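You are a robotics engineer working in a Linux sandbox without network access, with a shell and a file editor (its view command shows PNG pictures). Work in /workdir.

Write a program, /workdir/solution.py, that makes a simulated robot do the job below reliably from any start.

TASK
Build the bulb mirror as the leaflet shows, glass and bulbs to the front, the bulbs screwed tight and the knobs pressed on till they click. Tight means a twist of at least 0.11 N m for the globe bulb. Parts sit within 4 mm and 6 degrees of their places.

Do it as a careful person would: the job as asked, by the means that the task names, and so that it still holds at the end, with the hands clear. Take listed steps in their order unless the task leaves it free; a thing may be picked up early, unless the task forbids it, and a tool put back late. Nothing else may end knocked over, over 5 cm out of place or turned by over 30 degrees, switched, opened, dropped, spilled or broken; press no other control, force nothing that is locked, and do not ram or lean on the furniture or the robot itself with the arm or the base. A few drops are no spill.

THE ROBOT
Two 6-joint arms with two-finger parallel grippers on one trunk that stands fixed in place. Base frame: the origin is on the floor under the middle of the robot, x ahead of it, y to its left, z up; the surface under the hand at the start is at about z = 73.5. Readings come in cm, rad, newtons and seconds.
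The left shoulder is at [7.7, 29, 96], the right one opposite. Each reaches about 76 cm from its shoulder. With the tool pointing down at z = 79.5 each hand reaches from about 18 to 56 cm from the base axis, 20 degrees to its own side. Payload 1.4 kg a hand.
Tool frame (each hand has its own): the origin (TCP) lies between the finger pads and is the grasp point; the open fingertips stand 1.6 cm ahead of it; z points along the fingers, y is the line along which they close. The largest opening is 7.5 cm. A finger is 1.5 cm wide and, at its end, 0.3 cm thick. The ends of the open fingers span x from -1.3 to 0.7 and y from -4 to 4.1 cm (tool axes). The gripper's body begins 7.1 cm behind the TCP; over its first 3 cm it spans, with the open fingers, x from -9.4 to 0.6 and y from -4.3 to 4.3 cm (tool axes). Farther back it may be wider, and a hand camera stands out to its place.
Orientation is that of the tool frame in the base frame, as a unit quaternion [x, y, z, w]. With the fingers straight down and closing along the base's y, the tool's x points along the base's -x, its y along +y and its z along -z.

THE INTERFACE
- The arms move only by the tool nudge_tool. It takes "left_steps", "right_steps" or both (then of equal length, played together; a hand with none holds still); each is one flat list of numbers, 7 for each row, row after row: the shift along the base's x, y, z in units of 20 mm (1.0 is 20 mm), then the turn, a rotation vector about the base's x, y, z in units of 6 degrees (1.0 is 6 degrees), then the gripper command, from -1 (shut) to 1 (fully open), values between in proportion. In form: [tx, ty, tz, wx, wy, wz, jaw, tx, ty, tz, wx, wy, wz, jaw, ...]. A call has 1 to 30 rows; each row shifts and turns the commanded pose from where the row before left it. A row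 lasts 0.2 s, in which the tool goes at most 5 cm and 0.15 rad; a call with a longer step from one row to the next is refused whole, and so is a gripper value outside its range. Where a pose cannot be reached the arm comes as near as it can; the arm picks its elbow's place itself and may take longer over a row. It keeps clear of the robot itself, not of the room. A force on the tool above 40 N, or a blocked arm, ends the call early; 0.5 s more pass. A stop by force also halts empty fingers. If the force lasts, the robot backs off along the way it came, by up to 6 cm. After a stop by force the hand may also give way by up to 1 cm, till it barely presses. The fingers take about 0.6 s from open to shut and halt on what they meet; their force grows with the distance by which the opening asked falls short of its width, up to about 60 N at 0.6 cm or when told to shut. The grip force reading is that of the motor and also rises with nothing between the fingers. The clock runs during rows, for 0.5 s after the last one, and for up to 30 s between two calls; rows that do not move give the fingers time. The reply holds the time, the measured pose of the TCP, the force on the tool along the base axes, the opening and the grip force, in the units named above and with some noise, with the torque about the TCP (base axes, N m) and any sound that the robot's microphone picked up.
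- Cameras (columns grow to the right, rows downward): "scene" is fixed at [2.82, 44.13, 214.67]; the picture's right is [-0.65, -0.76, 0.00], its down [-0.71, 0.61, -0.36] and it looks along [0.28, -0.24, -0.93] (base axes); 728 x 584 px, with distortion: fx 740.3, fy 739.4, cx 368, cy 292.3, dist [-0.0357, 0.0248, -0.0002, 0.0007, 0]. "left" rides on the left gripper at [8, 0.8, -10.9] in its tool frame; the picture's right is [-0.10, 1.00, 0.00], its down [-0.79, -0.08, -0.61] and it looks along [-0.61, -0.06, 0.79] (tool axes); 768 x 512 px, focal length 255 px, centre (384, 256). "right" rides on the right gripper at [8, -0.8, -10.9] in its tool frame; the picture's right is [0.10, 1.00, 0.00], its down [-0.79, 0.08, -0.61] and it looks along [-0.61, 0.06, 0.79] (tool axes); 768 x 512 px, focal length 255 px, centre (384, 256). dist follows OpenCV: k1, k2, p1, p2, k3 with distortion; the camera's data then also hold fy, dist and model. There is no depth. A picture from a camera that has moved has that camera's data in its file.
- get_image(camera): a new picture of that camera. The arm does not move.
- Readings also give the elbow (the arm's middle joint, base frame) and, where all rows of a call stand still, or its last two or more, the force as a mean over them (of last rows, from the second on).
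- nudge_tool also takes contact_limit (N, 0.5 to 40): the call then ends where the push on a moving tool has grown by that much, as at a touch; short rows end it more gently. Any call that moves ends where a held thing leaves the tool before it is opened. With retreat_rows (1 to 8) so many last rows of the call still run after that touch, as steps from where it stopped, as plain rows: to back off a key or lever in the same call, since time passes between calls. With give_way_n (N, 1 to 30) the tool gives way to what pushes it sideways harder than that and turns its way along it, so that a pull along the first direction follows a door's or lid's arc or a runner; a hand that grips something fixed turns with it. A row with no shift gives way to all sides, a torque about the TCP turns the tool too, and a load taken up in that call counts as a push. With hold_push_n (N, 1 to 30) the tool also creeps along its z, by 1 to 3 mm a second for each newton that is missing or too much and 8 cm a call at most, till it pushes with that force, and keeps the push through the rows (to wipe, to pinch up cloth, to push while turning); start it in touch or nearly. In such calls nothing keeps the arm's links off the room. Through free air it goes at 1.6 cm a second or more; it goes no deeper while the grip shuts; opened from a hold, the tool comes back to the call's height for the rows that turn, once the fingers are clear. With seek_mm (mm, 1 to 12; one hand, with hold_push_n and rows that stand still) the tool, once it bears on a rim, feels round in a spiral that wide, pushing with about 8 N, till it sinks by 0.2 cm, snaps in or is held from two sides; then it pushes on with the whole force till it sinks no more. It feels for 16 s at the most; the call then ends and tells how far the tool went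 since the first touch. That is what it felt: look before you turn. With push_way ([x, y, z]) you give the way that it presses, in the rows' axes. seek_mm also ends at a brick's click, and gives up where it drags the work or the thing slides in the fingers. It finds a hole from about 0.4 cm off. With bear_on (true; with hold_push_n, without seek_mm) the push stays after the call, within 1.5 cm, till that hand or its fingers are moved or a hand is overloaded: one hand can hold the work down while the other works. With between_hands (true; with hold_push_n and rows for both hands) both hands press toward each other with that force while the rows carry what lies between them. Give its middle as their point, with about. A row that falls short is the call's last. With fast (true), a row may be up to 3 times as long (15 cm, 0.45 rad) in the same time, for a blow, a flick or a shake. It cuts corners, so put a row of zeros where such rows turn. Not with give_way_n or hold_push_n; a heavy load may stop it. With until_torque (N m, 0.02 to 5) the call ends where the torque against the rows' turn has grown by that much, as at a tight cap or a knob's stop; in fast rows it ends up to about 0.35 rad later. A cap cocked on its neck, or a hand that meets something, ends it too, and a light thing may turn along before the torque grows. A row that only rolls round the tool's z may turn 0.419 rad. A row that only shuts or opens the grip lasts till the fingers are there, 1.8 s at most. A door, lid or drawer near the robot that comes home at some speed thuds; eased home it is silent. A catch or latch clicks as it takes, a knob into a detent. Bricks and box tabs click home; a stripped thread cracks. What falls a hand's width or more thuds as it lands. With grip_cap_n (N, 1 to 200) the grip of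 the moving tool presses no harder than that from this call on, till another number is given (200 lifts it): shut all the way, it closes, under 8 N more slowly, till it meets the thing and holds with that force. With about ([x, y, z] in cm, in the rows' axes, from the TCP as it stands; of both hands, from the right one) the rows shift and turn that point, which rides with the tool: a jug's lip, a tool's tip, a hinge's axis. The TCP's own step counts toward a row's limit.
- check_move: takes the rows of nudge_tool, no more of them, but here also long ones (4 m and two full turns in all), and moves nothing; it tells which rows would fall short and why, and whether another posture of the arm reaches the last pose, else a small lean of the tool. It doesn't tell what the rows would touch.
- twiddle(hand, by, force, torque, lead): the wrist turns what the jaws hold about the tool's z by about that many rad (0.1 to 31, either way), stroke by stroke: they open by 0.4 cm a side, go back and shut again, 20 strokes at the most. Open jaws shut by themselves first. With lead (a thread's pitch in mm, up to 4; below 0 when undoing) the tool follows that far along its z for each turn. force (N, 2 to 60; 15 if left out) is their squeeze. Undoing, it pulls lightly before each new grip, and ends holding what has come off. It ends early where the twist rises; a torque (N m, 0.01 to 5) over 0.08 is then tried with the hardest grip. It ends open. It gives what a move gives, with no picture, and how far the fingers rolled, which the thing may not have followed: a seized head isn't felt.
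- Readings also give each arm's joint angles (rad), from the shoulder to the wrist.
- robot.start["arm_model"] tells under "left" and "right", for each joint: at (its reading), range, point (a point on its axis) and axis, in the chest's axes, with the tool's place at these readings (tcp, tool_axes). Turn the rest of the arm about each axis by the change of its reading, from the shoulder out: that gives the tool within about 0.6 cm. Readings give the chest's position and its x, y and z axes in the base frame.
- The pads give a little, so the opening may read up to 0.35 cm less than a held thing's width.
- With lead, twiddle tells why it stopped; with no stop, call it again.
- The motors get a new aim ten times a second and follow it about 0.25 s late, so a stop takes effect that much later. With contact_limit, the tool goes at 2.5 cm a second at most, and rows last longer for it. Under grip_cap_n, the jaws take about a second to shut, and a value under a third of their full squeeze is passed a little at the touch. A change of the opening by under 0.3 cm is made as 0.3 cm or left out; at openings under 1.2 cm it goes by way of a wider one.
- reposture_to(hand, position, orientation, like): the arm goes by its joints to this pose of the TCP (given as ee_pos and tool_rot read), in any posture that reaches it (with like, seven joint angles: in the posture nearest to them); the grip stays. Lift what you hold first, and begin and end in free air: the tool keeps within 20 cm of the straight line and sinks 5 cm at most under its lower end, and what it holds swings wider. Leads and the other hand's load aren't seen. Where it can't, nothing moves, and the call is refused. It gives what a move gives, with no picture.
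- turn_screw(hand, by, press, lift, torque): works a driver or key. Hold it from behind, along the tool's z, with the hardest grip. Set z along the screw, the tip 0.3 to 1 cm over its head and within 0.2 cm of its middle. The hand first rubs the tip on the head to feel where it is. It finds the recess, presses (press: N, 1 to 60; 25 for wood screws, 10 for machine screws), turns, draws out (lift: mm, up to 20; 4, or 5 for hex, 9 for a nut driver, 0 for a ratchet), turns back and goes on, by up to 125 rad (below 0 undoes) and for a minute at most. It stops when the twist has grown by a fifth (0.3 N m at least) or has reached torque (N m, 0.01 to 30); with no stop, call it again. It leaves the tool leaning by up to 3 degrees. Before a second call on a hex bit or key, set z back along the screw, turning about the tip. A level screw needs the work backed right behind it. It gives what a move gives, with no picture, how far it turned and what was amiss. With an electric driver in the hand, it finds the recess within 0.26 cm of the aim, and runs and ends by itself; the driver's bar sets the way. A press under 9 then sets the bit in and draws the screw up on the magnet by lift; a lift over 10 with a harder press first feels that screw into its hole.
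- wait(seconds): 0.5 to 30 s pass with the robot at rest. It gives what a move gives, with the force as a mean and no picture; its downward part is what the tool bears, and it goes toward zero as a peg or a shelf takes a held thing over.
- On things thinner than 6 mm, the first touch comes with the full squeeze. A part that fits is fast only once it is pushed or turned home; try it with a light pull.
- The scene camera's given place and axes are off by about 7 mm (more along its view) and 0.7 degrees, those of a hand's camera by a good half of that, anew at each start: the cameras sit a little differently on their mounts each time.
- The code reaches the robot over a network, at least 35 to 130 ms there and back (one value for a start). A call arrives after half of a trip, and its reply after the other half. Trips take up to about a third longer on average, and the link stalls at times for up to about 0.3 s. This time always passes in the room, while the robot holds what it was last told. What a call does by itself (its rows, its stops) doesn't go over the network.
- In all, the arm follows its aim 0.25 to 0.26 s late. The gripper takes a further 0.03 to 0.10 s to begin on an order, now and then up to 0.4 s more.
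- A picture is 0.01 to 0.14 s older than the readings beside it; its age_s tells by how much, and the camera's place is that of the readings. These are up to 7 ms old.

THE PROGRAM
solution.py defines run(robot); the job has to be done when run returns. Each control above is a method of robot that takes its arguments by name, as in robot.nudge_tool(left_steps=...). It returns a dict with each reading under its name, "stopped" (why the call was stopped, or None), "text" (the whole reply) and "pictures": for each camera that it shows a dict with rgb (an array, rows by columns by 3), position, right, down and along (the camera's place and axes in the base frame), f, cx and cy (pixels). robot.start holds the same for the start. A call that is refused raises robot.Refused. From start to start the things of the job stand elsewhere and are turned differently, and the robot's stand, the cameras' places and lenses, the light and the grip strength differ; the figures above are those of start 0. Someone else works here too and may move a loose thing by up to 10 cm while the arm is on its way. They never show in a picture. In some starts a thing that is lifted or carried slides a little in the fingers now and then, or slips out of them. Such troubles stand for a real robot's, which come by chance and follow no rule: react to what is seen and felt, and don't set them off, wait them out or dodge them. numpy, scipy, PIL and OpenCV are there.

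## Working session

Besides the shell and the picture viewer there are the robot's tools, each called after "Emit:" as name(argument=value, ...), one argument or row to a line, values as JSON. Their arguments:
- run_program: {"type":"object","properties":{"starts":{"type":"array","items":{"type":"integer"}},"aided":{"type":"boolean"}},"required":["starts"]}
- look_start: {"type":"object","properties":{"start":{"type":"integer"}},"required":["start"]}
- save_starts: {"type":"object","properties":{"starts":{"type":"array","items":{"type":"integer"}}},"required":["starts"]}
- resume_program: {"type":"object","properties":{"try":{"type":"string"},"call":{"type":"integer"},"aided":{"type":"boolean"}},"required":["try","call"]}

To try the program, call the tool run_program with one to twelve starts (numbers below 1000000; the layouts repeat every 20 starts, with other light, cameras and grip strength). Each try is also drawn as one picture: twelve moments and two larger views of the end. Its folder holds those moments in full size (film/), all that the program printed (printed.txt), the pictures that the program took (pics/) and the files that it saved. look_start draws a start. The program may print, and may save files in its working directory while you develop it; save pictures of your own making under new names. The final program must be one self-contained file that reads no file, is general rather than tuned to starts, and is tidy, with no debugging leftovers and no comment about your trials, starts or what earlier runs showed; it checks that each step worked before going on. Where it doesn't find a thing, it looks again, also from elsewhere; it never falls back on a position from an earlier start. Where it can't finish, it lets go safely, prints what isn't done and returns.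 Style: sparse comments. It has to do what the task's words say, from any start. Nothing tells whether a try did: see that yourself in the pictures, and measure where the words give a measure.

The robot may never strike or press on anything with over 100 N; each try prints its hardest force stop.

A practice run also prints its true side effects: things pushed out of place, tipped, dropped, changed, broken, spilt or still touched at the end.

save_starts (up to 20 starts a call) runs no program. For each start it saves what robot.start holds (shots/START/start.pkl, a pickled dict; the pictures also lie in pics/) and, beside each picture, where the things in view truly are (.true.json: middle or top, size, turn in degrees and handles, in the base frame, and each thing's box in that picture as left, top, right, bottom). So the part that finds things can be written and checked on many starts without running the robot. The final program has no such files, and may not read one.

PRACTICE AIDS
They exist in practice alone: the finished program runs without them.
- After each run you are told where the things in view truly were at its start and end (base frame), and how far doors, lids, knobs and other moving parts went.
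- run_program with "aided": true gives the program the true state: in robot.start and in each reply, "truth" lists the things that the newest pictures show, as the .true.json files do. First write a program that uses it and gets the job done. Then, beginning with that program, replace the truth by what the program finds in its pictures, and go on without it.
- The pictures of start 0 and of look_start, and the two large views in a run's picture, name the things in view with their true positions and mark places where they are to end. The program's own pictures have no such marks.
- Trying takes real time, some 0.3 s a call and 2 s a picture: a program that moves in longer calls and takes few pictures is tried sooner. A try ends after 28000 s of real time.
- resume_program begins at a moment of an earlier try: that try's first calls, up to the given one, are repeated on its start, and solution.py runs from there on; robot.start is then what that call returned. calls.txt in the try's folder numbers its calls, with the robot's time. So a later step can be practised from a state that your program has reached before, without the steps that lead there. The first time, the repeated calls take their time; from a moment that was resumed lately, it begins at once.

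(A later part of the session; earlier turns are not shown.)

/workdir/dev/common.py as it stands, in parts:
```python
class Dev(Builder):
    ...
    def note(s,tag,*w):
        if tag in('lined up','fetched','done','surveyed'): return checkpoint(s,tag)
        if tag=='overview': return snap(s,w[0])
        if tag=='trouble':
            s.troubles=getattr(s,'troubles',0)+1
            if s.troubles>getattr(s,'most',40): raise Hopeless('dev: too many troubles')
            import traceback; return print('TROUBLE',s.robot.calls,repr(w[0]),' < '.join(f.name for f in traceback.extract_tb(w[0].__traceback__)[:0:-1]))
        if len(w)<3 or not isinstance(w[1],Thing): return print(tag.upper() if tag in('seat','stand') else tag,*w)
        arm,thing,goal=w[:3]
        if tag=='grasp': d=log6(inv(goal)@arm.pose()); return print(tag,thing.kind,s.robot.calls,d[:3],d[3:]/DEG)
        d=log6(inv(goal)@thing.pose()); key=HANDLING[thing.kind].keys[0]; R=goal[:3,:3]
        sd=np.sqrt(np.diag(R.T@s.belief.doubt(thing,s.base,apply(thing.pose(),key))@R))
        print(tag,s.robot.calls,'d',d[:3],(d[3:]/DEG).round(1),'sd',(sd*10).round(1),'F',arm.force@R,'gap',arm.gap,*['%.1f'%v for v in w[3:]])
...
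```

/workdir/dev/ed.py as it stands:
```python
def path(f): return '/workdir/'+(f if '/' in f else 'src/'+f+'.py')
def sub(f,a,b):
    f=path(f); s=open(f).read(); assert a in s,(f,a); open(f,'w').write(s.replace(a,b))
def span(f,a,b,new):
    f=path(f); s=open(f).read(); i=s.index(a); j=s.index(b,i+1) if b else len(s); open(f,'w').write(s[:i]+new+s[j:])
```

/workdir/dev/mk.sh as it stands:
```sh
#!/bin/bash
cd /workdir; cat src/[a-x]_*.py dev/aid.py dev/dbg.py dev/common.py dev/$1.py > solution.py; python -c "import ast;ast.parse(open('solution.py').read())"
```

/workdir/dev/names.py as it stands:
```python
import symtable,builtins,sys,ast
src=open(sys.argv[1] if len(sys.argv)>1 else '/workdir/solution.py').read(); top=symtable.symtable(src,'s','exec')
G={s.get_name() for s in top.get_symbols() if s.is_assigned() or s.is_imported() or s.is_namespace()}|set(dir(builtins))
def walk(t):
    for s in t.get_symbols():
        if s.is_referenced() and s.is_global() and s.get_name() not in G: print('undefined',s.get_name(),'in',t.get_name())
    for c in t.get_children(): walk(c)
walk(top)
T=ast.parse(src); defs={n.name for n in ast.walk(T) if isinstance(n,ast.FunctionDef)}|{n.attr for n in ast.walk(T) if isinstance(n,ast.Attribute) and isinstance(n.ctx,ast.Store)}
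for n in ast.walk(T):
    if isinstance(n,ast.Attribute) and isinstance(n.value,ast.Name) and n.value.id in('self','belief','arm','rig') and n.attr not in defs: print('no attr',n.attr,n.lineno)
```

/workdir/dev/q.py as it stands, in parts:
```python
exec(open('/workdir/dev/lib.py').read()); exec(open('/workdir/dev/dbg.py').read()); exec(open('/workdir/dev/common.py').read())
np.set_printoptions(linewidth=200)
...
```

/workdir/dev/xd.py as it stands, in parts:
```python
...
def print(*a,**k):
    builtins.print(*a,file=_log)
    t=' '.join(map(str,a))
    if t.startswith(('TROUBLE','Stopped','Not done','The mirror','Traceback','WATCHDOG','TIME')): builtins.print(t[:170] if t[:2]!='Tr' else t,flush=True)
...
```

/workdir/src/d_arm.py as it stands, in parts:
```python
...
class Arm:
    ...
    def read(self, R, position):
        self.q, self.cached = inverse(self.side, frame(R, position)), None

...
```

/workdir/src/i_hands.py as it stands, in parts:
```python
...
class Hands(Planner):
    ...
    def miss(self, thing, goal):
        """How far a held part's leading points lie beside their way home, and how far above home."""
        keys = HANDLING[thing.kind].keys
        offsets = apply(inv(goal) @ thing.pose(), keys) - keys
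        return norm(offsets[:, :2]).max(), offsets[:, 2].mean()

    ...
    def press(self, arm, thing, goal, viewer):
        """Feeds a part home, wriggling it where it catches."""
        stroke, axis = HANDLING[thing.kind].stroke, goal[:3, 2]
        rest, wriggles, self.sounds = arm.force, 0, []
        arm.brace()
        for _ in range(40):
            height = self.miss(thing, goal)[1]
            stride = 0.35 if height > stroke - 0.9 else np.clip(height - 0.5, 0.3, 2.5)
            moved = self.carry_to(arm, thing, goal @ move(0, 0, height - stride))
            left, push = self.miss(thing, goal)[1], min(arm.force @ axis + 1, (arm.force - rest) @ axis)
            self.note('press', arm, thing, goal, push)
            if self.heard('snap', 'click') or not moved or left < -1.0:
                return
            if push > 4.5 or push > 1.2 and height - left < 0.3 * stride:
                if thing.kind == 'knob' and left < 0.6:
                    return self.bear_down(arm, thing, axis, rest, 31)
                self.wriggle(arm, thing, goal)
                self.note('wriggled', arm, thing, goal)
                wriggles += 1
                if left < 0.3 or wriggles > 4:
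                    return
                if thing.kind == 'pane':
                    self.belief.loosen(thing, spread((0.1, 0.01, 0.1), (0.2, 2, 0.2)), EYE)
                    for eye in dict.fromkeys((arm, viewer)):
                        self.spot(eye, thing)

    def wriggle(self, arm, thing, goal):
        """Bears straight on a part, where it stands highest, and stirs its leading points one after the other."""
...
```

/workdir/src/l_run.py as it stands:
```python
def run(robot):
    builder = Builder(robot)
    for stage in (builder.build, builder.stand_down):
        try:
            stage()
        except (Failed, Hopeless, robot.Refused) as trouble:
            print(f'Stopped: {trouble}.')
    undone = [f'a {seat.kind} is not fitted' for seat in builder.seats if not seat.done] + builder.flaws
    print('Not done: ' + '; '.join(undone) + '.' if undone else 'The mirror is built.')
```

```bash
cd /workdir; cat > dev/t.py <<'E'
exec(open('/workdir/dev/ed.py').read())
sub('i_hands',"rest, wriggles, self.sounds = arm.force, 0, []","rest, wriggles, deep, self.sounds = arm.force, 0, False, []")
sub('i_hands',"""                self.wriggle(arm, thing, goal)
                self.note('wriggled', arm, thing, goal)
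                wriggles += 1
                if left < 0.3 or wriggles > 4:
                    return
""","""                if deep and left < 0.3:
                    return
                self.wriggle(arm, thing, goal)
                self.note('wriggled', arm, thing, goal)
                wriggles, deep = wriggles + 1, left < 0.3
                if deep and self.miss(thing, goal)[1] < max(left, 0) + 0.2 or wriggles > 4:
                    return
""")
E
python dev/t.py; sed -n 172,196p runs/030_start113/log.txt | cut -c1-170; echo; sed -n 146,166p runs/030_start114/log.txt | cut -c1-170; echo; sed -n 240,258p runs/030_start117/log.txt | cut -c1-170; grep -h "^plumb\|^left" runs/030_start117/log.txt | tail -24 | cut -c1-120
```

```text
truly [  38.22   -4.22 -129.84]
shove right [14.5  0. ] 0 12
  look 216 r po0.54/1/3 bu0.46/3/1 bu0.61/1/0 ba0.66/1/0 pa0.51/0/1
reach base [-1.3 -0.5  1.2]
  look 218 r po0.57/1/2 bu0.49/0/1 ba0.64/1/0 bu0.56/0/0 pa0.60/0/1
reach base [-1.  -0.8  2.9]
push 2 1.0658936002878079 [-7.7 -7.9  5.4]
push 5 0.9038871948660727 [ -8.5 -10.    3.3]
   !222 stopped in row 5 (right hand): the force on the tool changed by as much as was asked; the  
push 6 0.9226603826119941 [ 1.3  0.6 -1. ]
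guess [  40.96   -1.   -129.89]
  look 225 r bu0.49/0/1 po0.19/2/2 pa0.40/2/1 ba0.63/1/10
  look 227 r bu0.56/1/1 bu0.78/0/0 po0.18/2/2 kn0.73/0/0 ba0.58/2/1 pa0.61/3/2
TROUBLE 227 Lost('the base is not where it was') shove < slide_base < relocate < fill < <lambda>
  look 231 r po0.66/1/2 ba0.58/2/1 bu0.82/2/1 bu0.50/1/0 bu0.79/1/0 bu0.75/0/0 po0.70/1/1 bu0.43/1/0 pa0.34/1/1
STAND [48.23 -1.04] -9.999999999999998 11
shove right [14.5  4. ] 0 5
  look 234 r bu0.43/1/1 po0.55/1/2 ba0.61/2/1
reach base [ 0.5  0.1 -0.5]
  look 236 r po0.56/1/2 bu0.37/1/0 ba0.62/1/1
reach base [ 0.9  0.4 -2.1]
   !238 stopped in row 4 (right hand): the force on the tool changed by as much as was asked; the  
push 0 1.5813465088584877 [ 0.4 -0.5 -1.2]
guess [  41.42   -0.98 -131.48]
  look 241 r bu0.43/1/1 po0.54/1/2 ba0.62/1/9

shove right [0. 6.] 1 7
  look 193 r ba0.67/2/2 po0.43/2/1 bu0.30/1/2 pa0.79/2/3
reach base [ 0.2 -0.4  0.5]
  look 195 r ba0.65/1/1 po0.33/2/1 bu0.31/3/2 pa0.87/1/1
reach base [3.3 0.  0.2]
reach base [ 0.8 -0.7 -0.3]
push 2 1.0491116106997964 [ 6.6 -8.   1.1]
push 6 1.1587801558950588 [ 6.6 -6.6  0.4]
push 7 1.376029012787015 [ 8.1 -7.3  0.4]
guess [  36.01   -2.24 -137.03]
  look 203 r pa0.83/3/11 ba0.29/3/1 po0.78/1/20
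  look 205 r bu0.59/1/2 bu0.79/1/0 bu0.74/0/0 bu0.85/0/0 bu0.77/1/0 po0.23/0/3 bu0.53/1/0 po0.37/1/3 pa0.70/3/2 ba0.81/2/1
TROUBLE 205 Lost('the base is not where it was') shove < slide_base < relocate < fill < <lambda>
  look 209 r bu0.77/2/2 bu0.92/0/1 ba0.54/2/1 po0.71/3/1 po0.76/3/1 pa0.47/1/1
STAND [46.19 -4.51] -9.999999999999998 11
shove right [12.8 -6. ] 2 23
  look 213 r po0.51/1/3 ba0.67/2/1 bu0.79/5/1 bu0.49/1/0 bu0.56/1/0 fr0.88/1/1
reach base [ 1.1  2.  -0.9]
  look 215 r po0.46/1/1 ba0.70/1/0 bu0.55/1/0 bu0.80/1/0 bu0.56/1/0
reach base [0.2 0.8 0.8]
reach base [-0.2  0.6  1. ]

reach base [ 0.2 -0.4  1.4]
  look 322 r ba0.53/1/1 pa0.80/2/1
reach base [1.3 0.8 0.3]
push 2 1.0755318609075601 [ 8.4 -6.2  4.6]
push 3 1.2975631985803346 [ 6.4 -3.7 -2.1]
guess [  36.29    1.45 -116.41]
  look 328 r pa0.76/1/11 ba0.68/1/9
  look 330 r bu0.85/1/2 bu0.38/2/1 bu0.81/1/1 bu0.59/1/1 fi0.67/1/2 ba0.81/1/2 po0.48/2/3 po0.73/2/1 fr0.48/1/0 pa0.85/1/2
truly [  36.48    1.15 -115.75]
shove right [12.8 -6. ] 2 17
  look 333 r ba0.64/1/2 po0.37/1/1 bu0.66/2/1 bu0.48/1/1 pa0.68/1/1
TROUBLE 333 Lost('the base is not where it was') close_in < shove < slide_base < relocate < fill < <lambda>
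  look 337 l po0.68/1/2 ba0.72/3/1 fr0.73/1/1 ra0.68/3/0 pa0.76/2/1
STAND [45.98  0.22] -9.999999999999998 11
shove right [ 6.4 -6. ] 2 13
  look 340 r ba0.75/1/2 po0.53/1/1 bu0.30/1/1 pa0.72/1/0
reach base [-0.1 -1.7  2.5]
  look 342 r ba0.73/0/1 po0.52/0/1 bu0.22/0/1 pa0.77/0/0
reach base [-0.8 -1.1  1.6]
left 143 d [ 0.   -0.03  0.07] [ 0.6 -0.3  0.1] sd [0.3 0.4 0.3] F [ 0.05  1.3  -0.9 ] gap 4.56 0.0
left 178 d [ 0.01 -0.01  0.01] [ 0.3 -0.1 -0.1] sd [0.3 0.4 0.3] F [ 0.64  0.49 -1.6 ] gap 4.56 0.0
left 317 d [-0.01  0.07  0.04] [-0.1  0.1 -0.2] sd [0.4 0.6 1.8] F [ 0.11 -0.4  -0.2 ] gap 1.35 0.0
left 405 d [-0.06  0.05  0.08] [-0.3  0.   0.2] sd [0.3 0.6 0.3] F [ 0.34  1.87 -0.9 ] gap 4.54 0.0
left 437 d [-0.12  0.1  -0.03] [-0.2 -0.2  0.1] sd [0.4 0.3 0.5] F [0.06 1.02 0.5 ] gap 2.92 0.0
left 518 d [-0.04  0.09  0.1 ] [0.  0.1 0.2] sd [0.4 0.3 0.4] F [ 0.58  0.18 -0.7 ] gap 2.9 0.0
left 549 d [-0.01 -0.    0.03] [-0.1  0.   0. ] sd [0.3 0.4 0.3] F [ 0.73 -0.91 -0.8 ] gap 3.4 0.0
left 595 d [-0.03  0.04  0.1 ] [-0.2 -0.1  0. ] sd [0.3 0.3 1.1] F [-1.08  0.44 -0.4 ] gap 3.35 0.0
left 688 d [-0.03  0.06  0.04] [ 0.6 -1.2  0.1] sd [0.7 0.7 0.5] F [ 2.48  0.19 -0.99] gap 5.06 0.6
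left 819 d [-0.05  0.03 -0.06] [ 1.1 -1.7 -0. ] sd [0.6 0.6 0.5] F [ 0.07 -0.5  -0.21] gap 5.0 1.3
plumb 0.38 0.04 2.0
left 922 d [-0.01  0.04 -0.03] [-0.6 -0.5 -0. ] sd [0.3 0.8 0.5] F [-2.35 -0.9  -0.74] gap 5.02 0.2
plumb 0.28 -0.03 0.7
left 1007 d [ 0.03  0.02 -0.12] [ 0.6 -0.9 -0.2] sd [0.7 0.5 0.5] F [-0.54 -2.1  -1.43] gap 5.02 0.9
plumb 0.28 0.17 1.2
plumb 0.28 0.02 0.7
left 1079 d [ 0.01  0.05 -0.13] [ 0.1 -0.6 -0. ] sd [0.4 0.6 0.6] F [-1.78 -1.    0.28] gap 5.04 1.7
plumb 0.65 0.02 1.6
left 1152 d [ 0.03  0.04 -0.06] [ 0.4  0.6 -0. ] sd [0.5 0.6 0.6] F [-1.78 -1.   -1.03] gap 4.92 -0.1
```

```bash
cd /workdir; cat > dev/t.py <<'E'
exec(open('/workdir/dev/ed.py').read())
sub('l_run',"""        except (Failed, Hopeless, robot.Refused) as trouble:
            print(f'Stopped: {trouble}.')""","""        except Exception as trouble:
            builder.note('crash', trouble)
            print(f'Stopped: {trouble}.')""")
sub('dev/common.py',"        if tag=='overview'","        if tag=='crash':\n            import traceback; return print('Traceback',''.join(traceback.format_exception(w[0]))[-600:]) if not isinstance(w[0],(Failed,Hopeless)) else None\n        if tag=='overview'")
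E
python dev/t.py; sleep 100; cat /tmp/plan.out; cut -c1-300 /tmp/c.txt | grep "^6 \|^7 \|^8 \|^18 \|^0 \|^9 \|^15 \|^14 "; python dev/names.py
```

```text
0 17s OK (46,19|-81) STAND(47,16|30)x3 dl37/41 dl5/5 trayl12/12 poL poL hand paL STAND(51,18|30)x11 pl6(50,18|30) raL trayl11/11 fiL fiL knL knL buR120 buR135 buR150 buR150 buR150 buR150
6 13s OK (53,-3|-79) STAND(41,-4|-40)x3 dr18/18 trayl13/13 poL poL trayr19/19 paR trayr18/18 STAND(51,-4|-10)x11 pr5(44,-2|-43) pr18(52,-5|-7) raL trayl13/13 fiR fiL knR knR buR120 buR90 buR150 buR90 buR150 buR120
7 13s OK (52,9|-94) STAND(46,14|30)x3 dl43/46 dl5/5 trayl13/13 poL poL trayr13/13 hand paL trayr13/13 STAND(52,14|30)x11 pl3(46,12|27) pl9(51,14|26) raL trayl13/13 fiL fiL knL knL buR120 buR135 buR150 buR90 buR150 buR150
8 12s OK (50,1|-3) STAND(49,-2|-60)x6 dr22/22 trayl13/13 poL poL trayr19/19 paR trayr19/19 raL trayl14/14 fiL fiL STAND(50,-2|-61)x2 knL knR STAND(61,2|10)x6 pr21(57,3|-27) pr19(62,2|8) buR105 buR135 buR150 buR135 buR150 buR150
9 11s OK (46,12|14) STAND(48,15|30)x3 dl7/7 trayl6/6 poL poL hand paL STAND(48,15|29)x11 raL fiL fiL knL knL buR105 buR135 buR150 buR120 buR150 buR150
14 12s OK (36,-4|3) STAND(36,-5|-10)x3 dl6/6 STAND(36,-3|-10)x3 dl5/5 poL poL paR STAND(46,-3|-10)x11 pl14(46,-4|-6) raL fiR fiL knL knR buR105 buR90 buR120 buR90 buR150 buR120
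15 11s OK (45,4|142) STAND(44,1|-40)x3 dl61/65 dr5/5 poL poL trayr14/14 paR trayr13/13 STAND(52,1|-10)x11 pr3(45,3|-38) pr17(53,0|-4) raL fiR fiL knR knL buR105 buR105 buR150 buR120 buR150 buR150
18 13s OK (56,18|-14) STAND(43,17|30)x3 relay dl20/20 trayl19/19 poL poL trayr13/13 hand paL trayr13/13 STAND(51,17|30)x11 pl12(50,19|25) pl4(51,17|30) raL trayl18/18 fiL fiL knL knL buR120 buR120 buR150 buR150 buR150 buR150
```

```bash
cd /workdir; for i in $(seq 1 40); do [ -s /tmp/plan.out ] && break; sleep 4; done; cat /tmp/plan.out; cut -c1-300 /tmp/c.txt | grep "^6 \|^7 \|^8 \|^18 \|^0 \|^9 \|^15 \|^14 "
```

```text
20
0 18s OK (46,19|-81) STAND(47,16|30)x3 dl37/41 dl5/5 trayl12/12 poL poL hand paL STAND(51,18|30)x11 pl6(50,18|30) raL trayl11/11 fiL fiL knL knL buR120 buR135 buR150 buR150 buR150 buR150
6 11s OK (53,-3|-79) STAND(41,-4|-40)x3 dr18/18 trayl13/13 poL poL trayr19/19 paR trayr18/18 STAND(51,-4|-10)x11 pr5(44,-2|-43) pr18(52,-5|-7) raL trayl13/13 fiR fiL knR knR buR120 buR90 buR150 buR90 buR150 buR120
7 11s OK (52,9|-94) STAND(46,14|30)x3 dl43/46 dl5/5 trayl13/13 poL poL trayr13/13 hand paL trayr13/13 STAND(52,14|30)x11 pl3(46,12|27) pl9(51,14|26) raL trayl13/13 fiL fiL knL knL buR120 buR135 buR150 buR90 buR150 buR150
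8 12s OK (50,1|-3) STAND(49,-2|-60)x6 dr22/22 trayl13/13 poL poL trayr19/19 paR trayr19/19 raL trayl14/14 fiL fiL STAND(50,-2|-61)x2 knL knR STAND(61,2|10)x6 pr21(57,3|-27) pr19(62,2|8) buR105 buR135 buR150 buR135 buR150 buR150
9 11s OK (46,12|14) STAND(48,15|30)x3 dl7/7 trayl6/6 poL poL hand paL STAND(48,15|29)x11 raL fiL fiL knL knL buR105 buR135 buR150 buR120 buR150 buR150
14 13s OK (36,-4|3) STAND(36,-5|-10)x3 dl6/6 STAND(36,-3|-10)x3 dl5/5 poL poL paR STAND(46,-3|-10)x11 pl14(46,-4|-6) raL fiR fiL knL knR buR105 buR90 buR120 buR90 buR150 buR120
15 13s OK (45,4|142) STAND(44,1|-40)x3 dl61/65 dr5/5 poL poL trayr14/14 paR trayr13/13 STAND(52,1|-10)x11 pr3(45,3|-38) pr17(53,0|-4) raL fiR fiL knR knL buR105 buR105 buR150 buR120 buR150 buR150
18 12s OK (56,18|-14) STAND(43,17|30)x3 relay dl20/20 trayl19/19 poL poL trayr13/13 hand paL trayr13/13 STAND(51,17|30)x11 pl12(50,19|25) pl4(51,17|30) raL trayl18/18 fiL fiL knL knL buR120 buR120 buR150 buR150 buR150 buR150
```

```bash
cd /workdir; sh dev/mk.sh xf; rm -rf runs/02[0-7]_*/p0*.pkl; df -h /workdir | tail -1
```

```text
/dev/vda        252G   13G   69G  16% /
```

Emit:
run_program(
  starts=[126,127,128,138,121,122,123,125,129,130,132,136],
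)

```text
start 126: the program ran to its end; ended at 2193 s after 1116 calls; force stops 0; side effects: none; picture: runs/031_start126/film.png
truly, at the start (base frame, cm): mirror base middle [52.6, -3.0, 75.5], turned -169.0 degrees; mirror post middle [52.3, 29.5, 76.0], turned -95.0 degrees; mirror post middle [51.6, 21.8, 76.0], turned -95.0 degrees; mirror top rail middle [52.3, 37.4, 76.0], turned -5.0 degrees; gold finial middle [37.3, 29.6, 75.5], turned 129.0 degrees; gold finial middle [38.3, 13.1, 75.1], turned 157.0 degrees; mirror pane middle [61.8, -34.5, 82.1], turned -90.0 degrees; globe bulb middle [44.8, -27.1, 77.3], turned -90.0 degrees; globe bulb middle [44.8, -34.5, 77.3], turned -90.0 degrees; globe bulb middle [44.8, -41.9, 77.3], turned -90.0 degrees; globe bulb middle [52.3, -27.1, 77.3], turned -90.0 degrees; globe bulb middle [52.3, -34.5, 77.3], turned -90.0 degrees; globe bulb middle [52.3, -41.9, 77.3], turned -90.0 degrees; control knob middle [38.4, -32.2, 74.8], turned 82.0 degrees; control knob middle [38.3, -38.5, 74.8], turned -90.0 degrees; frame parts tray middle [49.5, 30.0, 74.3], turned -95.0 degrees
truly, at the end (base frame, cm): mirror base middle [53.8, -6.4, 75.5], turned -96.0 degrees; mirror post middle [54.1, -17.0, 85.8], turned -96.0 degrees; mirror post middle [56.5, 3.9, 85.8], turned -96.0 degrees; mirror top rail middle [55.3, -6.5, 94.3], turned 83.0 degrees; gold finial middle [57.2, 3.8, 97.7], turned 54.0 degrees; gold finial middle [54.8, -17.0, 97.7], turned 143.0 degrees; mirror pane middle [56.3, -6.7, 84.4], turned -97.0 degrees; globe bulb middle [52.5, 4.3, 88.7], turned 84.0 degrees; globe bulb middle [50.0, -16.5, 81.1], turned 83.0 degrees; globe bulb middle [52.5, 4.3, 81.1],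 turned 84.0 degrees; globe bulb middle [50.8, -10.0, 94.3], turned 83.0 degrees; globe bulb middle [51.8, -2.1, 94.3], turned 83.0 degrees; globe bulb middle [50.1, -16.5, 88.7], turned -96.0 degrees; control knob middle [51.2, -2.2, 77.5], turned 32.0 degrees; control knob middle [50.3, -9.9, 77.5], turned -157.0 degrees; bulb tray middle [50.0, -34.5, 74.8], turned -90.0 degrees
Not done: a bulb does not get tight.
TIME 3489 212

start 127: the program ran to its end; ended at 2021 s after 1040 calls; force stops 0; side effects: none; picture: runs/031_start127/film.png
truly, at the start (base frame, cm): mirror base middle [51.5, 9.5, 75.5], turned 176.0 degrees; mirror post middle [53.8, 45.6, 76.0], turned -88.0 degrees; mirror post middle [54.1, 37.9, 76.0], turned -88.0 degrees; mirror top rail middle [52.9, 53.5, 76.0], turned 2.0 degrees; gold finial middle [37.8, 49.4, 75.5], turned -88.0 degrees; gold finial middle [53.7, 29.1, 75.1], turned -156.0 degrees; mirror pane middle [62.1, -18.4, 82.1], turned -92.0 degrees; globe bulb middle [45.4, -10.5, 77.3], turned -92.0 degrees; globe bulb middle [45.1, -17.9, 77.3], turned -92.0 degrees; globe bulb middle [44.9, -25.3, 77.3], turned -92.0 degrees; globe bulb middle [52.9, -10.7, 77.3], turned -92.0 degrees; globe bulb middle [52.6, -18.1, 77.3], turned -92.0 degrees; globe bulb middle [52.4, -25.5, 77.3], turned -92.0 degrees; control knob middle [38.8, -13.7, 74.8], turned -92.0 degrees; control knob middle [38.5, -21.7, 74.8], turned -92.0 degrees; frame parts tray middle [51.0, 45.8, 74.3], turned -88.0 degrees
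truly, at the end (base frame, cm): mirror base middle [55.3, 12.5, 75.5], turned -97.0 degrees; mirror post middle [58.0, 22.8, 85.8], turned -97.0 degrees; mirror post middle [55.6, 1.9, 85.8], turned -97.0 degrees; mirror top rail middle [56.8, 12.3, 94.3], turned -97.0 degrees; gold finial middle [56.3, 1.8, 97.7], turned -131.0 degrees; gold finial middle [58.7, 22.6, 97.7], turned 53.0 degrees; mirror pane middle [57.9, 12.1, 84.4], turned -96.0 degrees; globe bulb middle [54.0, 23.2, 81.1], turned 83.0 degrees; globe bulb middle [54.0, 23.2, 88.7], turned -97.0 degrees; globe bulb middle [51.6, 2.4, 81.1], turned 83.0 degrees; globe bulb middle [52.4, 8.8, 94.3], turned -96.0 degrees; globe bulb middle [53.3, 16.7, 94.3], turned 84.0 degrees; globe bulb middle [51.6, 2.4, 88.7], turned 83.0 degrees; control knob middle [51.9, 9.0, 77.5], turned -82.0 degrees; control knob middle [52.8, 16.8, 77.5], turned -39.0 degrees; frame parts tray middle [51.2, 45.5, 74.3], turned -89.0 degrees
The mirror is built.
TIME 3322 155

start 128: the program ran to its end; ended at 2004 s after 1028 calls; force stops 0; side effects: none; picture: runs/031_start128/film.png
truly, at the start (base frame, cm): mirror base middle [50.3, 1.2, 75.5], turned -93.0 degrees; mirror post middle [51.7, 32.7, 76.0], turned -84.0 degrees; mirror post middle [55.6, 25.2, 76.2], turned -98.0 degrees; mirror top rail middle [50.2, 40.4, 76.0], turned 6.0 degrees; gold finial middle [36.4, 19.9, 75.5], turned 169.0 degrees; gold finial middle [40.7, 20.2, 75.5], turned -179.0 degrees; mirror pane middle [61.8, -29.5, 82.1], turned -90.0 degrees; globe bulb middle [44.8, -22.1, 77.3], turned -90.0 degrees; globe bulb middle [44.8, -29.5, 77.3], turned -90.0 degrees; globe bulb middle [44.8,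 -36.9, 77.3], turned -90.0 degrees; globe bulb middle [52.3, -22.1, 77.3], turned -90.0 degrees; globe bulb middle [52.3, -29.5, 77.3], turned -90.0 degrees; globe bulb middle [52.3, -36.9, 77.3], turned -90.0 degrees; control knob middle [38.3, -25.5, 74.8], turned -90.0 degrees; control knob middle [38.3, -33.5, 74.8], turned -90.0 degrees; frame parts tray middle [48.8, 32.6, 74.3], turned -84.0 degrees
truly, at the end (base frame, cm): mirror base middle [59.3, 0.2, 75.5], turned -90.0 degrees; mirror post middle [60.9, -10.3, 85.8], turned -90.0 degrees; mirror post middle [60.9, 10.7, 85.8], turned -90.0 degrees; mirror top rail middle [60.9, 0.2, 94.3], turned 90.0 degrees; gold finial middle [61.6, -10.3, 97.7], turned 139.0 degrees; gold finial middle [61.6, 10.7, 97.7], turned -135.0 degrees; mirror pane middle [61.9, 0.3, 84.4], turned -90.0 degrees; globe bulb middle [56.8, 10.7, 88.7], turned 90.0 degrees; globe bulb middle [56.8, -10.3, 81.1], turned 90.0 degrees; globe bulb middle [56.8, 10.7, 81.1], turned -90.0 degrees; globe bulb middle [56.9, -3.8, 94.3], turned 90.0 degrees; globe bulb middle [56.9, 4.2, 94.3], turned 90.0 degrees; globe bulb middle [56.8, -10.3, 88.7], turned 90.0 degrees; control knob middle [56.3, 4.1, 77.5], turned 30.0 degrees; control knob middle [56.3, -3.7, 77.5], turned -135.0 degrees; frame parts tray middle [49.0, 32.6, 74.3], turned -84.0 degrees
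TROUBLE 790 NoPlan('the bulb cannot be fitted as it is held') orient < fit < fill < <lambda>
The mirror is built.
TIME 3374 154

start 138: the program ran to its end; ended at 2044 s after 963 calls; force stops 0; side effects: none; picture: runs/031_start138/film.png
truly, at the start (base frame, cm): mirror base middle [55.7, 17.5, 75.5], turned -104.0 degrees; mirror post middle [54.6, 51.5, 76.0], turned -86.0 degrees; mirror post middle [55.1, 43.8, 76.0], turned -86.0 degrees; mirror top rail middle [53.4, 59.4, 76.0], turned 4.0 degrees; gold finial middle [38.4, 51.6, 75.5], turned 141.0 degrees; gold finial middle [43.1, 33.2, 75.1], turned -89.0 degrees; mirror pane middle [61.3, -12.8, 82.1], turned -86.0 degrees; globe bulb middle [43.9, -6.5, 77.3], turned -86.0 degrees; globe bulb middle [44.4, -13.9, 77.3], turned -86.0 degrees; globe bulb middle [44.8, -21.3, 77.3], turned -86.0 degrees; globe bulb middle [51.4, -6.1, 77.3], turned -86.0 degrees; globe bulb middle [51.8, -13.4, 77.3], turned -86.0 degrees; globe bulb middle [52.3, -20.8, 77.3], turned -86.0 degrees; control knob middle [37.6, -10.4, 74.8], turned -86.0 degrees; control knob middle [38.1, -18.3, 74.8], turned -86.0 degrees; frame parts tray middle [51.7, 51.6, 74.3], turned -86.0 degrees
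truly, at the end (base frame, cm): mirror base middle [47.0, 15.9, 75.5], turned -62.0 degrees; mirror post middle [43.4, 26.0, 85.8], turned -62.0 degrees; mirror post middle [53.3, 7.5, 85.8], turned -62.0 degrees; mirror top rail middle [48.3, 16.7, 94.3], turned -62.0 degrees; gold finial middle [53.9, 7.8, 97.7], turned 88.0 degrees; gold finial middle [44.0, 26.3, 97.7], turned -138.0 degrees; mirror pane middle [49.3, 17.2, 84.4], turned -62.0 degrees; globe bulb middle [39.8, 24.1, 88.7], turned 118.0 degrees; globe bulb middle [49.7, 5.5, 81.1], turned 118.0 degrees; globe bulb middle [39.8, 24.1, 81.1], turned 118.0 degrees; globe bulb middle [46.7, 11.3, 94.3], turned 118.0 degrees; globe bulb middle [42.9, 18.4, 94.3], turned 118.0 degrees; globe bulb middle [49.7, 5.5, 88.7], turned 118.0 degrees; control knob middle [46.2, 11.1, 77.5], turned 63.0 degrees; control knob middle [42.5, 18.0, 77.5], turned 2.0 degrees; frame parts tray middle [52.2, 51.9, 74.3], turned -85.0 degrees
TROUBLE 79 Lost('the base is not where it was') line_up < fit < fill < <lambda>
TROUBLE 85 Lost('the base is not where it was') line_up < fit < fill < <lambda>
TROUBLE 93 Lost('the base is not where it was') line_up < fit < fill < <lambda>
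TROUBLE 101 Lost('the base is not where it was') line_up < fit < fill < <lambda>
The mirror is built.
TIME 3477 319

start 121: the program ran to its end; ended at 2035 s after 1046 calls; force stops 0; side effects: none; picture: runs/031_start121/film.png
truly, at the start (base frame, cm): mirror base middle [34.9, 12.2, 75.5], turned 24.0 degrees; mirror post middle [40.0, 44.9, 76.0], turned -90.0 degrees; mirror post middle [37.0, 37.7, 76.0], turned -82.0 degrees; mirror top rail middle [39.4, 52.8, 76.0], turned 0.0 degrees; gold finial middle [23.2, 45.6, 75.5], turned 33.0 degrees; gold finial middle [41.3, 28.5, 75.1], turned 26.0 degrees; mirror pane middle [46.0, -20.0, 82.1], turned -92.0 degrees; globe bulb middle [29.3, -12.0, 77.3], turned -92.0 degrees; globe bulb middle [29.0, -19.4, 77.3], turned -92.0 degrees; globe bulb middle [28.8, -26.7, 77.3], turned -92.0 degrees; globe bulb middle [36.8, -12.2, 77.3], turned -92.0 degrees; globe bulb middle [36.5, -19.6, 77.3], turned -92.0 degrees; globe bulb middle [36.3, -27.0, 77.3], turned -92.0 degrees; control knob middle [22.7, -15.1, 74.8], turned -92.0 degrees; control knob middle [22.4, -23.1, 74.8], turned -92.0 degrees; bulb tray middle [34.5, -19.5, 74.8], turned -92.0 degrees
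truly, at the end (base frame, cm): mirror base middle [48.1, 10.5, 75.5], turned -92.0 degrees; mirror post middle [50.1, 20.9, 85.8], turned -92.0 degrees; mirror post middle [49.3, -0.1, 85.8], turned -92.0 degrees; mirror top rail middle [49.6, 10.4, 94.3], turned -92.0 degrees; gold finial middle [50.7, 20.8, 97.7], turned -92.0 degrees; gold finial middle [49.9, -0.1, 97.7], turned -32.0 degrees; mirror pane middle [50.7, 10.3, 84.4], turned -92.0 degrees; globe bulb middle [46.0, 21.0, 81.1], turned -92.0 degrees; globe bulb middle [46.0, 21.0, 88.7], turned 88.0 degrees; globe bulb middle [45.3, 0.0, 81.1], turned 88.0 degrees; globe bulb middle [45.5, 6.5, 94.3], turned 88.0 degrees; globe bulb middle [45.7, 14.5, 94.3], turned 88.0 degrees; globe bulb middle [45.3, 0.0, 88.7], turned 88.0 degrees; control knob middle [45.3, 14.5, 77.5], turned 41.0 degrees; control knob middle [45.0, 6.7, 77.5], turned 176.0 degrees; frame parts tray middle [37.2, 45.2, 74.3], turned -90.0 degrees
The mirror is built.
TIME 3376 164

start 122: the program ran to its end; ended at 1930 s after 943 calls; force stops 0; side effects: none; picture: runs/031_start122/film.png
truly, at the start (base frame, cm): mirror base middle [42.3, 5.6, 75.5], turned -8.0 degrees; mirror post middle [42.4, 40.5, 76.0], turned -87.0 degrees; mirror post middle [42.9, 32.8, 76.0], turned -87.0 degrees; mirror top rail middle [41.3, 48.3, 76.0], turned 3.0 degrees; gold finial middle [26.3, 43.8, 75.5], turned -87.0 degrees; gold finial middle [26.4, 23.6, 75.1], turned -113.0 degrees; mirror pane middle [51.8, -24.5, 82.1], turned -90.0 degrees; globe bulb middle [34.8, -17.1, 77.3], turned -90.0 degrees; globe bulb middle [34.8, -24.5, 77.3], turned -90.0 degrees; globe bulb middle [34.8, -31.9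, 77.3], turned -90.0 degrees; globe bulb middle [42.3, -17.1, 77.3], turned -90.0 degrees; globe bulb middle [42.3, -24.5, 77.3], turned -90.0 degrees; globe bulb middle [42.3, -31.9, 77.3], turned -90.0 degrees; control knob middle [28.3, -20.5, 74.8], turned -90.0 degrees; control knob middle [28.3, -28.5, 74.8], turned -90.0 degrees; bulb tray middle [40.3, -24.5, 74.8], turned -90.0 degrees
truly, at the end (base frame, cm): mirror base middle [51.4, 3.7, 75.5], turned -79.0 degrees; mirror post middle [50.9, 14.4, 85.8], turned -80.0 degrees; mirror post middle [54.8, -6.3, 85.8], turned -80.0 degrees; mirror top rail middle [52.9, 4.0, 94.3], turned -79.0 degrees; gold finial middle [51.6, 14.5, 97.7], turned -117.0 degrees; gold finial middle [55.5, -6.2, 97.7], turned -178.0 degrees; mirror pane middle [53.9, 4.1, 84.4], turned -79.0 degrees; globe bulb middle [47.0, 13.6, 88.7], turned 100.0 degrees; globe bulb middle [50.8, -7.0, 81.1], turned 100.0 degrees; globe bulb middle [47.0, 13.6, 81.1], turned 100.0 degrees; globe bulb middle [49.7, -0.7, 94.3], turned 101.0 degrees; globe bulb middle [48.2, 7.2, 94.3], turned 101.0 degrees; globe bulb middle [50.8, -7.0, 88.7], turned 100.0 degrees; control knob middle [47.7, 7.0, 77.5], turned 54.0 degrees; control knob middle [49.1, -0.6, 77.5], turned -4.0 degrees; frame parts tray middle [39.5, 40.6, 74.3], turned -87.0 degrees
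The mirror is built.
TIME 3240 170

start 123: the program ran to its end; ended at 2412 s after 1245 calls; force stops 0; side effects: none; picture: runs/031_start123/film.png
truly, at the start (base frame, cm): mirror base middle [34.5, 0.7, 75.5], turned -122.0 degrees; mirror post middle [34.8, 37.4, 76.0], turned 97.0 degrees; mirror post middle [37.6, 28.6, 76.0], turned -92.0 degrees; mirror top rail middle [37.5, 44.2, 76.0], turned -2.0 degrees; gold finial middle [28.5, 19.5, 75.1], turned 168.0 degrees; gold finial middle [40.7, 19.4, 75.1], turned 154.0 degrees; mirror pane middle [47.5, -31.1, 82.1], turned -91.0 degrees; globe bulb middle [30.7, -23.3, 77.3], turned -91.0 degrees; globe bulb middle [30.6, -30.7, 77.3], turned -91.0 degrees; globe bulb middle [30.4, -38.1, 77.3], turned -91.0 degrees; globe bulb middle [38.2, -23.4, 77.3], turned -91.0 degrees; globe bulb middle [38.1, -30.8, 77.3], turned -91.0 degrees; globe bulb middle [37.9, -38.2, 77.3], turned -91.0 degrees; control knob middle [23.5, -28.2, 74.8], turned 92.0 degrees; control knob middle [23.7, -32.6, 74.8], turned 80.0 degrees; bulb tray middle [36.1, -30.8, 74.8], turned -91.0 degrees
truly, at the end (base frame, cm): mirror base middle [48.6, 2.0, 75.5], turned -90.0 degrees; mirror post middle [50.2, 12.5, 85.8], turned -91.0 degrees; mirror post middle [50.1, -8.5, 85.8], turned -91.0 degrees; mirror top rail middle [50.1, 2.0, 94.3], turned -90.0 degrees; gold finial middle [50.7, -8.5, 97.7], turned 180.0 degrees; gold finial middle [50.9, 12.5, 97.7], turned -36.0 degrees; mirror pane middle [51.2, 2.0, 84.4], turned -90.0 degrees; globe bulb middle [46.1, 12.6, 88.7], turned 89.0 degrees; globe bulb middle [46.0, -8.5, 81.1], turned 89.0 degrees; globe bulb middle [46.1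, 12.6, 81.1], turned 89.0 degrees; globe bulb middle [46.0, -2.0, 94.3], turned 90.0 degrees; globe bulb middle [46.1, 6.0, 94.3], turned 90.0 degrees; globe bulb middle [46.0, -8.5, 88.7], turned 89.0 degrees; control knob middle [45.6, 5.9, 77.5], turned -103.0 degrees; control knob middle [45.5, -1.9, 77.5], turned 64.0 degrees; frame parts tray middle [35.1, 36.7, 74.3], turned -92.0 degrees
TROUBLE 85 Lost('the base is not where it was') line_up < fit < fill < <lambda>
TROUBLE 91 Lost('the base is not where it was') line_up < fit < fill < <lambda>
TROUBLE 96 Lost('the base is not where it was') line_up < fit < fill < <lambda>
TROUBLE 102 Lost('the base is not where it was') line_up < fit < fill < <lambda>
The mirror is built.
TIME 3868 212

start 125: the program ran to its end; ended at 1809 s after 885 calls; force stops 0; side effects: none; picture: runs/031_start125/film.png
truly, at the start (base frame, cm): mirror base middle [37.8, -1.6, 75.5], turned -94.0 degrees; mirror post middle [39.0, 27.7, 76.0], turned -90.0 degrees; mirror post middle [39.0, 20.0, 76.0], turned -90.0 degrees; mirror top rail middle [38.4, 35.6, 76.0], turned 0.0 degrees; gold finial middle [22.4, 33.5, 75.5], turned -46.0 degrees; gold finial middle [24.6, 17.8, 75.5], turned 25.0 degrees; mirror pane middle [47.6, -34.0, 82.1], turned -91.0 degrees; globe bulb middle [30.7, -26.2, 77.3], turned -91.0 degrees; globe bulb middle [30.6, -33.6, 77.3], turned -91.0 degrees; globe bulb middle [30.4, -41.0, 77.3], turned -91.0 degrees; globe bulb middle [38.2, -26.4, 77.3], turned -91.0 degrees; globe bulb middle [38.1, -33.8, 77.3], turned -91.0 degrees; globe bulb middle [37.9, -41.2, 77.3], turned -91.0 degrees; control knob middle [24.1, -29.5, 74.8], turned -91.0 degrees; control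 knob middle [24.1, -36.6, 74.8], turned -131.0 degrees; bulb tray middle [36.1, -33.7, 74.8], turned -91.0 degrees
truly, at the end (base frame, cm): mirror base middle [45.6, -5.4, 75.5], turned -99.0 degrees; mirror post middle [45.4, -16.0, 85.8], turned -99.0 degrees; mirror post middle [48.8, 4.7, 85.8], turned -99.0 degrees; mirror top rail middle [47.1, -5.6, 94.3], turned -99.0 degrees; gold finial middle [49.4, 4.6, 97.7], turned 32.0 degrees; gold finial middle [46.0, -16.1, 97.7], turned 21.0 degrees; mirror pane middle [48.1, -5.9, 84.4], turned -99.0 degrees; globe bulb middle [44.8, 5.4, 88.7], turned 81.0 degrees; globe bulb middle [41.4, -15.4, 81.1], turned 81.0 degrees; globe bulb middle [44.8, 5.4, 81.1], turned 81.0 degrees; globe bulb middle [42.4, -8.9, 94.3], turned 81.0 degrees; globe bulb middle [43.7, -1.0, 94.3], turned 81.0 degrees; globe bulb middle [41.4, -15.4, 88.7], turned 81.0 degrees; control knob middle [43.2, -1.1, 77.5], turned 33.0 degrees; control knob middle [42.0, -8.8, 77.5], turned 99.0 degrees; bulb tray middle [36.1, -33.7, 74.8], turned -91.0 degrees
TROUBLE 598 NoPlan('the hand has no room to turn a bulb') tighten < screw_in < insert < fit < fill < <lambda>
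The mirror is built.
TIME 2982 137

start 129: the program ran to its end; ended at 1704 s after 890 calls; force stops 0; side effects: none; picture: runs/031_start129/film.png
truly, at the start (base frame, cm): mirror base middle [46.5, 12.1, 75.5], turned -76.0 degrees; mirror post middle [48.5, 44.8, 76.0], turned -82.0 degrees; mirror post middle [49.5, 37.1, 76.0], turned -82.0 degrees; mirror top rail middle [46.8, 52.5, 76.0], turned 8.0 degrees; gold finial middle [33.6, 43.5, 75.5], turned 29.0 degrees; gold finial middle [33.6, 36.1, 75.5], turned -21.0 degrees; mirror pane middle [56.1, -18.5, 82.1], turned -90.0 degrees; globe bulb middle [39.1, -11.2, 77.3], turned -90.0 degrees; globe bulb middle [39.1, -18.6, 77.3], turned -90.0 degrees; globe bulb middle [39.2, -26.0, 77.3], turned -90.0 degrees; globe bulb middle [46.6, -11.2, 77.3], turned -90.0 degrees; globe bulb middle [46.6, -18.6, 77.3], turned -90.0 degrees; globe bulb middle [46.7, -26.0, 77.3], turned -90.0 degrees; control knob middle [32.6, -14.7, 74.8], turned -90.0 degrees; control knob middle [32.6, -22.7, 74.8], turned -90.0 degrees; frame parts tray middle [45.6, 44.7, 74.3], turned -82.0 degrees
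truly, at the end (base frame, cm): mirror base middle [46.9, 12.6, 75.5], turned -63.0 degrees; mirror post middle [43.4, 22.6, 85.8], turned -63.0 degrees; mirror post middle [53.0, 3.9, 85.8], turned -63.0 degrees; mirror top rail middle [48.3, 13.3, 94.3], turned -63.0 degrees; gold finial middle [53.6, 4.2, 97.7], turned -109.0 degrees; gold finial middle [44.1, 22.9, 97.7], turned -55.0 degrees; mirror pane middle [49.2, 13.6, 84.4], turned -63.0 degrees; globe bulb middle [39.8, 20.8, 88.7], turned 117.0 degrees; globe bulb middle [49.4, 2.1, 81.1], turned 117.0 degrees; globe bulb middle [39.8, 20.8, 81.1], turned 117.0 degrees; globe bulb middle [46.5, 7.8, 94.3], turned 117.0 degrees; globe bulb middle [42.8, 15.0, 94.3], turned 117.0 degrees; globe bulb middle [49.4, 2.1, 88.7], turned 117.0 degrees; control knob middle [46.0, 7.7, 77.5], turned 0.0 degrees; control knob middle [42.4, 14.7, 77.5], turned 27.0 degrees; frame parts tray middle [45.7, 44.6, 74.3], turned -83.0 degrees
The mirror is built.
TIME 2939 139

start 130: the program ran to its end; ended at 1948 s after 975 calls; force stops 1, the hardest at 41 N; side effects: none; picture: runs/031_start130/film.png
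truly, at the start (base frame, cm): mirror base middle [36.3, -2.8, 75.5], turned 156.0 degrees; mirror post middle [37.4, 31.8, 76.0], turned -90.0 degrees; mirror post middle [41.5, 25.7, 76.2], turned -95.0 degrees; mirror top rail middle [36.7, 39.7, 76.0], turned 0.0 degrees; gold finial middle [22.9, 23.0, 75.5], turned 100.0 degrees; gold finial middle [21.5, 37.5, 75.5], turned 6.0 degrees; mirror pane middle [46.3, -29.0, 82.1], turned -90.0 degrees; globe bulb middle [29.4, -21.5, 77.3], turned -90.0 degrees; globe bulb middle [29.3, -28.9, 77.3], turned -90.0 degrees; globe bulb middle [29.3, -36.3, 77.3], turned -90.0 degrees; globe bulb middle [36.9, -21.6, 77.3], turned -90.0 degrees; globe bulb middle [36.8, -29.0, 77.3], turned -90.0 degrees; globe bulb middle [36.8, -36.4, 77.3], turned -90.0 degrees; control knob middle [21.7, -26.2, 74.8], turned 105.0 degrees; control knob middle [22.8, -32.9, 74.8], turned -90.0 degrees; bulb tray middle [34.8, -29.0, 74.8], turned -90.0 degrees
truly, at the end (base frame, cm): mirror base middle [48.5, 1.3, 75.5], turned -90.0 degrees; mirror post middle [50.0, -9.2, 85.8], turned -90.0 degrees; mirror post middle [50.0, 11.8, 85.8], turned -90.0 degrees; mirror top rail middle [50.1, 1.3, 94.3], turned -90.0 degrees; gold finial middle [50.7, -9.2, 97.7], turned 89.0 degrees; gold finial middle [50.7, 11.8, 97.7], turned 90.0 degrees; mirror pane middle [51.1, 1.3, 84.4], turned -90.0 degrees; globe bulb middle [46.0, 11.8, 88.7], turned 90.0 degrees; globe bulb middle [46.0, -9.2, 81.1], turned 90.0 degrees; globe bulb middle [46.0, 11.8, 81.1], turned -90.0 degrees; globe bulb middle [46.0, -2.7, 94.3], turned 90.0 degrees; globe bulb middle [46.0, 5.3, 94.3], turned 90.0 degrees; globe bulb middle [46.0, -9.2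, 88.7], turned 90.0 degrees; control knob middle [45.5, 5.2, 77.5], turned 179.0 degrees; control knob middle [45.5, -2.6, 77.5], turned 133.0 degrees; frame parts tray middle [34.5, 32.1, 74.3], turned -90.0 degrees
TROUBLE 193 Lost('the base is not where it was') close_in < shove < slide_base < relocate < fill < <lambda>
The mirror is built.
TIME 3283 153

start 132: the program ran to its end; ended at 1952 s after 973 calls; force stops 0; side effects: none; picture: runs/031_start132/film.png
truly, at the start (base frame, cm): mirror base middle [41.7, 4.9, 75.5], turned 154.0 degrees; mirror post middle [44.6, 39.7, 76.0], turned -87.0 degrees; mirror post middle [45.0, 32.0, 76.0], turned -87.0 degrees; mirror top rail middle [43.4, 47.6, 76.0], turned 3.0 degrees; gold finial middle [28.5, 43.1, 75.5], turned -87.0 degrees; gold finial middle [28.1, 38.7, 75.5], turned 44.0 degrees; mirror pane middle [51.8, -24.5, 82.1], turned -90.0 degrees; globe bulb middle [34.8, -17.1, 77.3], turned -90.0 degrees; globe bulb middle [34.8, -24.5, 77.3], turned -90.0 degrees; globe bulb middle [34.8, -31.9, 77.3], turned -90.0 degrees; globe bulb middle [42.3, -17.1, 77.3], turned -90.0 degrees; globe bulb middle [42.3, -24.5, 77.3], turned -90.0 degrees; globe bulb middle [42.3, -31.9, 77.3], turned -90.0 degrees; control knob middle [28.3, -20.5, 74.8], turned -90.0 degrees; control knob middle [26.3, -26.6, 74.8], turned -138.0 degrees; bulb tray middle [40.3, -24.5, 74.8], turned -90.0 degrees
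truly, at the end (base frame, cm): mirror base middle [51.4, 4.4, 75.5], turned -82.0 degrees; mirror post middle [54.4, -5.8, 85.8], turned -82.0 degrees; mirror post middle [51.4, 15.0, 85.8], turned -82.0 degrees; mirror top rail middle [52.9, 4.6, 94.3], turned -82.0 degrees; gold finial middle [55.1, -5.7, 97.7], turned -112.0 degrees; gold finial middle [52.1, 15.1, 97.7], turned 141.0 degrees; mirror pane middle [54.0, 4.7, 84.4], turned -82.0 degrees; globe bulb middle [47.4, 14.4, 88.7], turned 98.0 degrees; globe bulb middle [50.4, -6.4, 81.1], turned 98.0 degrees; globe bulb middle [47.4, 14.4, 81.1], turned 98.0 degrees; globe bulb middle [49.5, 0.0, 94.3], turned 98.0 degrees; globe bulb middle [48.4, 8.0, 94.3], turned 98.0 degrees; globe bulb middle [50.4, -6.4, 88.7], turned 98.0 degrees; control knob middle [47.9, 7.8, 77.5], turned 53.0 degrees; control knob middle [49.0, 0.1, 77.5], turned -145.0 degrees; frame parts tray middle [41.7, 39.9, 74.3], turned -87.0 degrees
The mirror is built.
TIME 3251 210

start 136: the program ran to its end; ended at 2368 s after 1182 calls; force stops 0; side effects: none; picture: runs/031_start136/film.png
truly, at the start (base frame, cm): mirror base middle [35.2, 1.6, 75.5], turned -109.0 degrees; mirror post middle [37.8, 34.9, 76.0], turned -86.0 degrees; mirror post middle [38.3, 27.2, 76.0], turned -86.0 degrees; mirror top rail middle [36.7, 42.7, 76.0], turned 4.0 degrees; gold finial middle [21.7, 38.2, 75.5], turned -86.0 degrees; gold finial middle [22.3, 22.8, 75.5], turned 23.0 degrees; mirror pane middle [46.0, -30.6, 82.1], turned -89.0 degrees; globe bulb middle [28.8, -23.5, 77.3], turned -89.0 degrees; globe bulb middle [29.0, -30.9, 77.3], turned -89.0 degrees; globe bulb middle [29.1, -38.3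, 77.3], turned -89.0 degrees; globe bulb middle [36.3, -23.4, 77.3], turned -89.0 degrees; globe bulb middle [36.5, -30.8, 77.3], turned -89.0 degrees; globe bulb middle [36.6, -38.2, 77.3], turned -89.0 degrees; control knob middle [22.4, -27.1, 74.8], turned -89.0 degrees; control knob middle [21.5, -33.6, 74.8], turned 130.0 degrees; bulb tray middle [34.5, -30.8, 74.8], turned -89.0 degrees
truly, at the end (base frame, cm): mirror base middle [45.0, -1.0, 75.5], turned -98.0 degrees; mirror post middle [45.0, -11.6, 85.8], turned -98.0 degrees; mirror post middle [48.0, 9.2, 85.8], turned -98.0 degrees; mirror top rail middle [46.5, -1.2, 94.3], turned -98.0 degrees; gold finial middle [48.6, 9.1, 97.7], turned 135.0 degrees; gold finial middle [45.7, -11.7, 97.7], turned -132.0 degrees; mirror pane middle [47.5, -1.4, 84.4], turned -98.0 degrees; globe bulb middle [43.0, 3.3, 94.3], turned 82.0 degrees; globe bulb middle [44.0, 9.8, 88.7], turned 82.0 degrees; globe bulb middle [41.0, -11.0, 81.1], turned -98.0 degrees; globe bulb middle [42.0, -4.6, 94.3], turned 82.0 degrees; globe bulb middle [41.0, -11.0, 88.7], turned 82.0 degrees; globe bulb middle [44.0, 9.8, 81.1], turned 82.0 degrees; control knob middle [42.6, 3.3, 77.5], turned 37.0 degrees; control knob middle [41.5, -4.4, 77.5], turned 29.0 degrees; frame parts tray middle [34.9, 35.0, 74.3], turned -86.0 degrees
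TROUBLE 519 NoPlan('the bulb cannot be fitted as it is held') orient < fit < fill < <lambda>
TROUBLE 555 NoPlan('the bulb cannot be fitted as it is held') orient < fit < fill < <lambda>
TROUBLE 590 NoPlan('the bulb cannot be fitted as it is held') orient < fit < fill < <lambda>
TROUBLE 895 NoPlan('the bulb cannot be fitted as it is held') orient < fit < fill < <lambda>
The mirror is built.
TIME 3831 196
```

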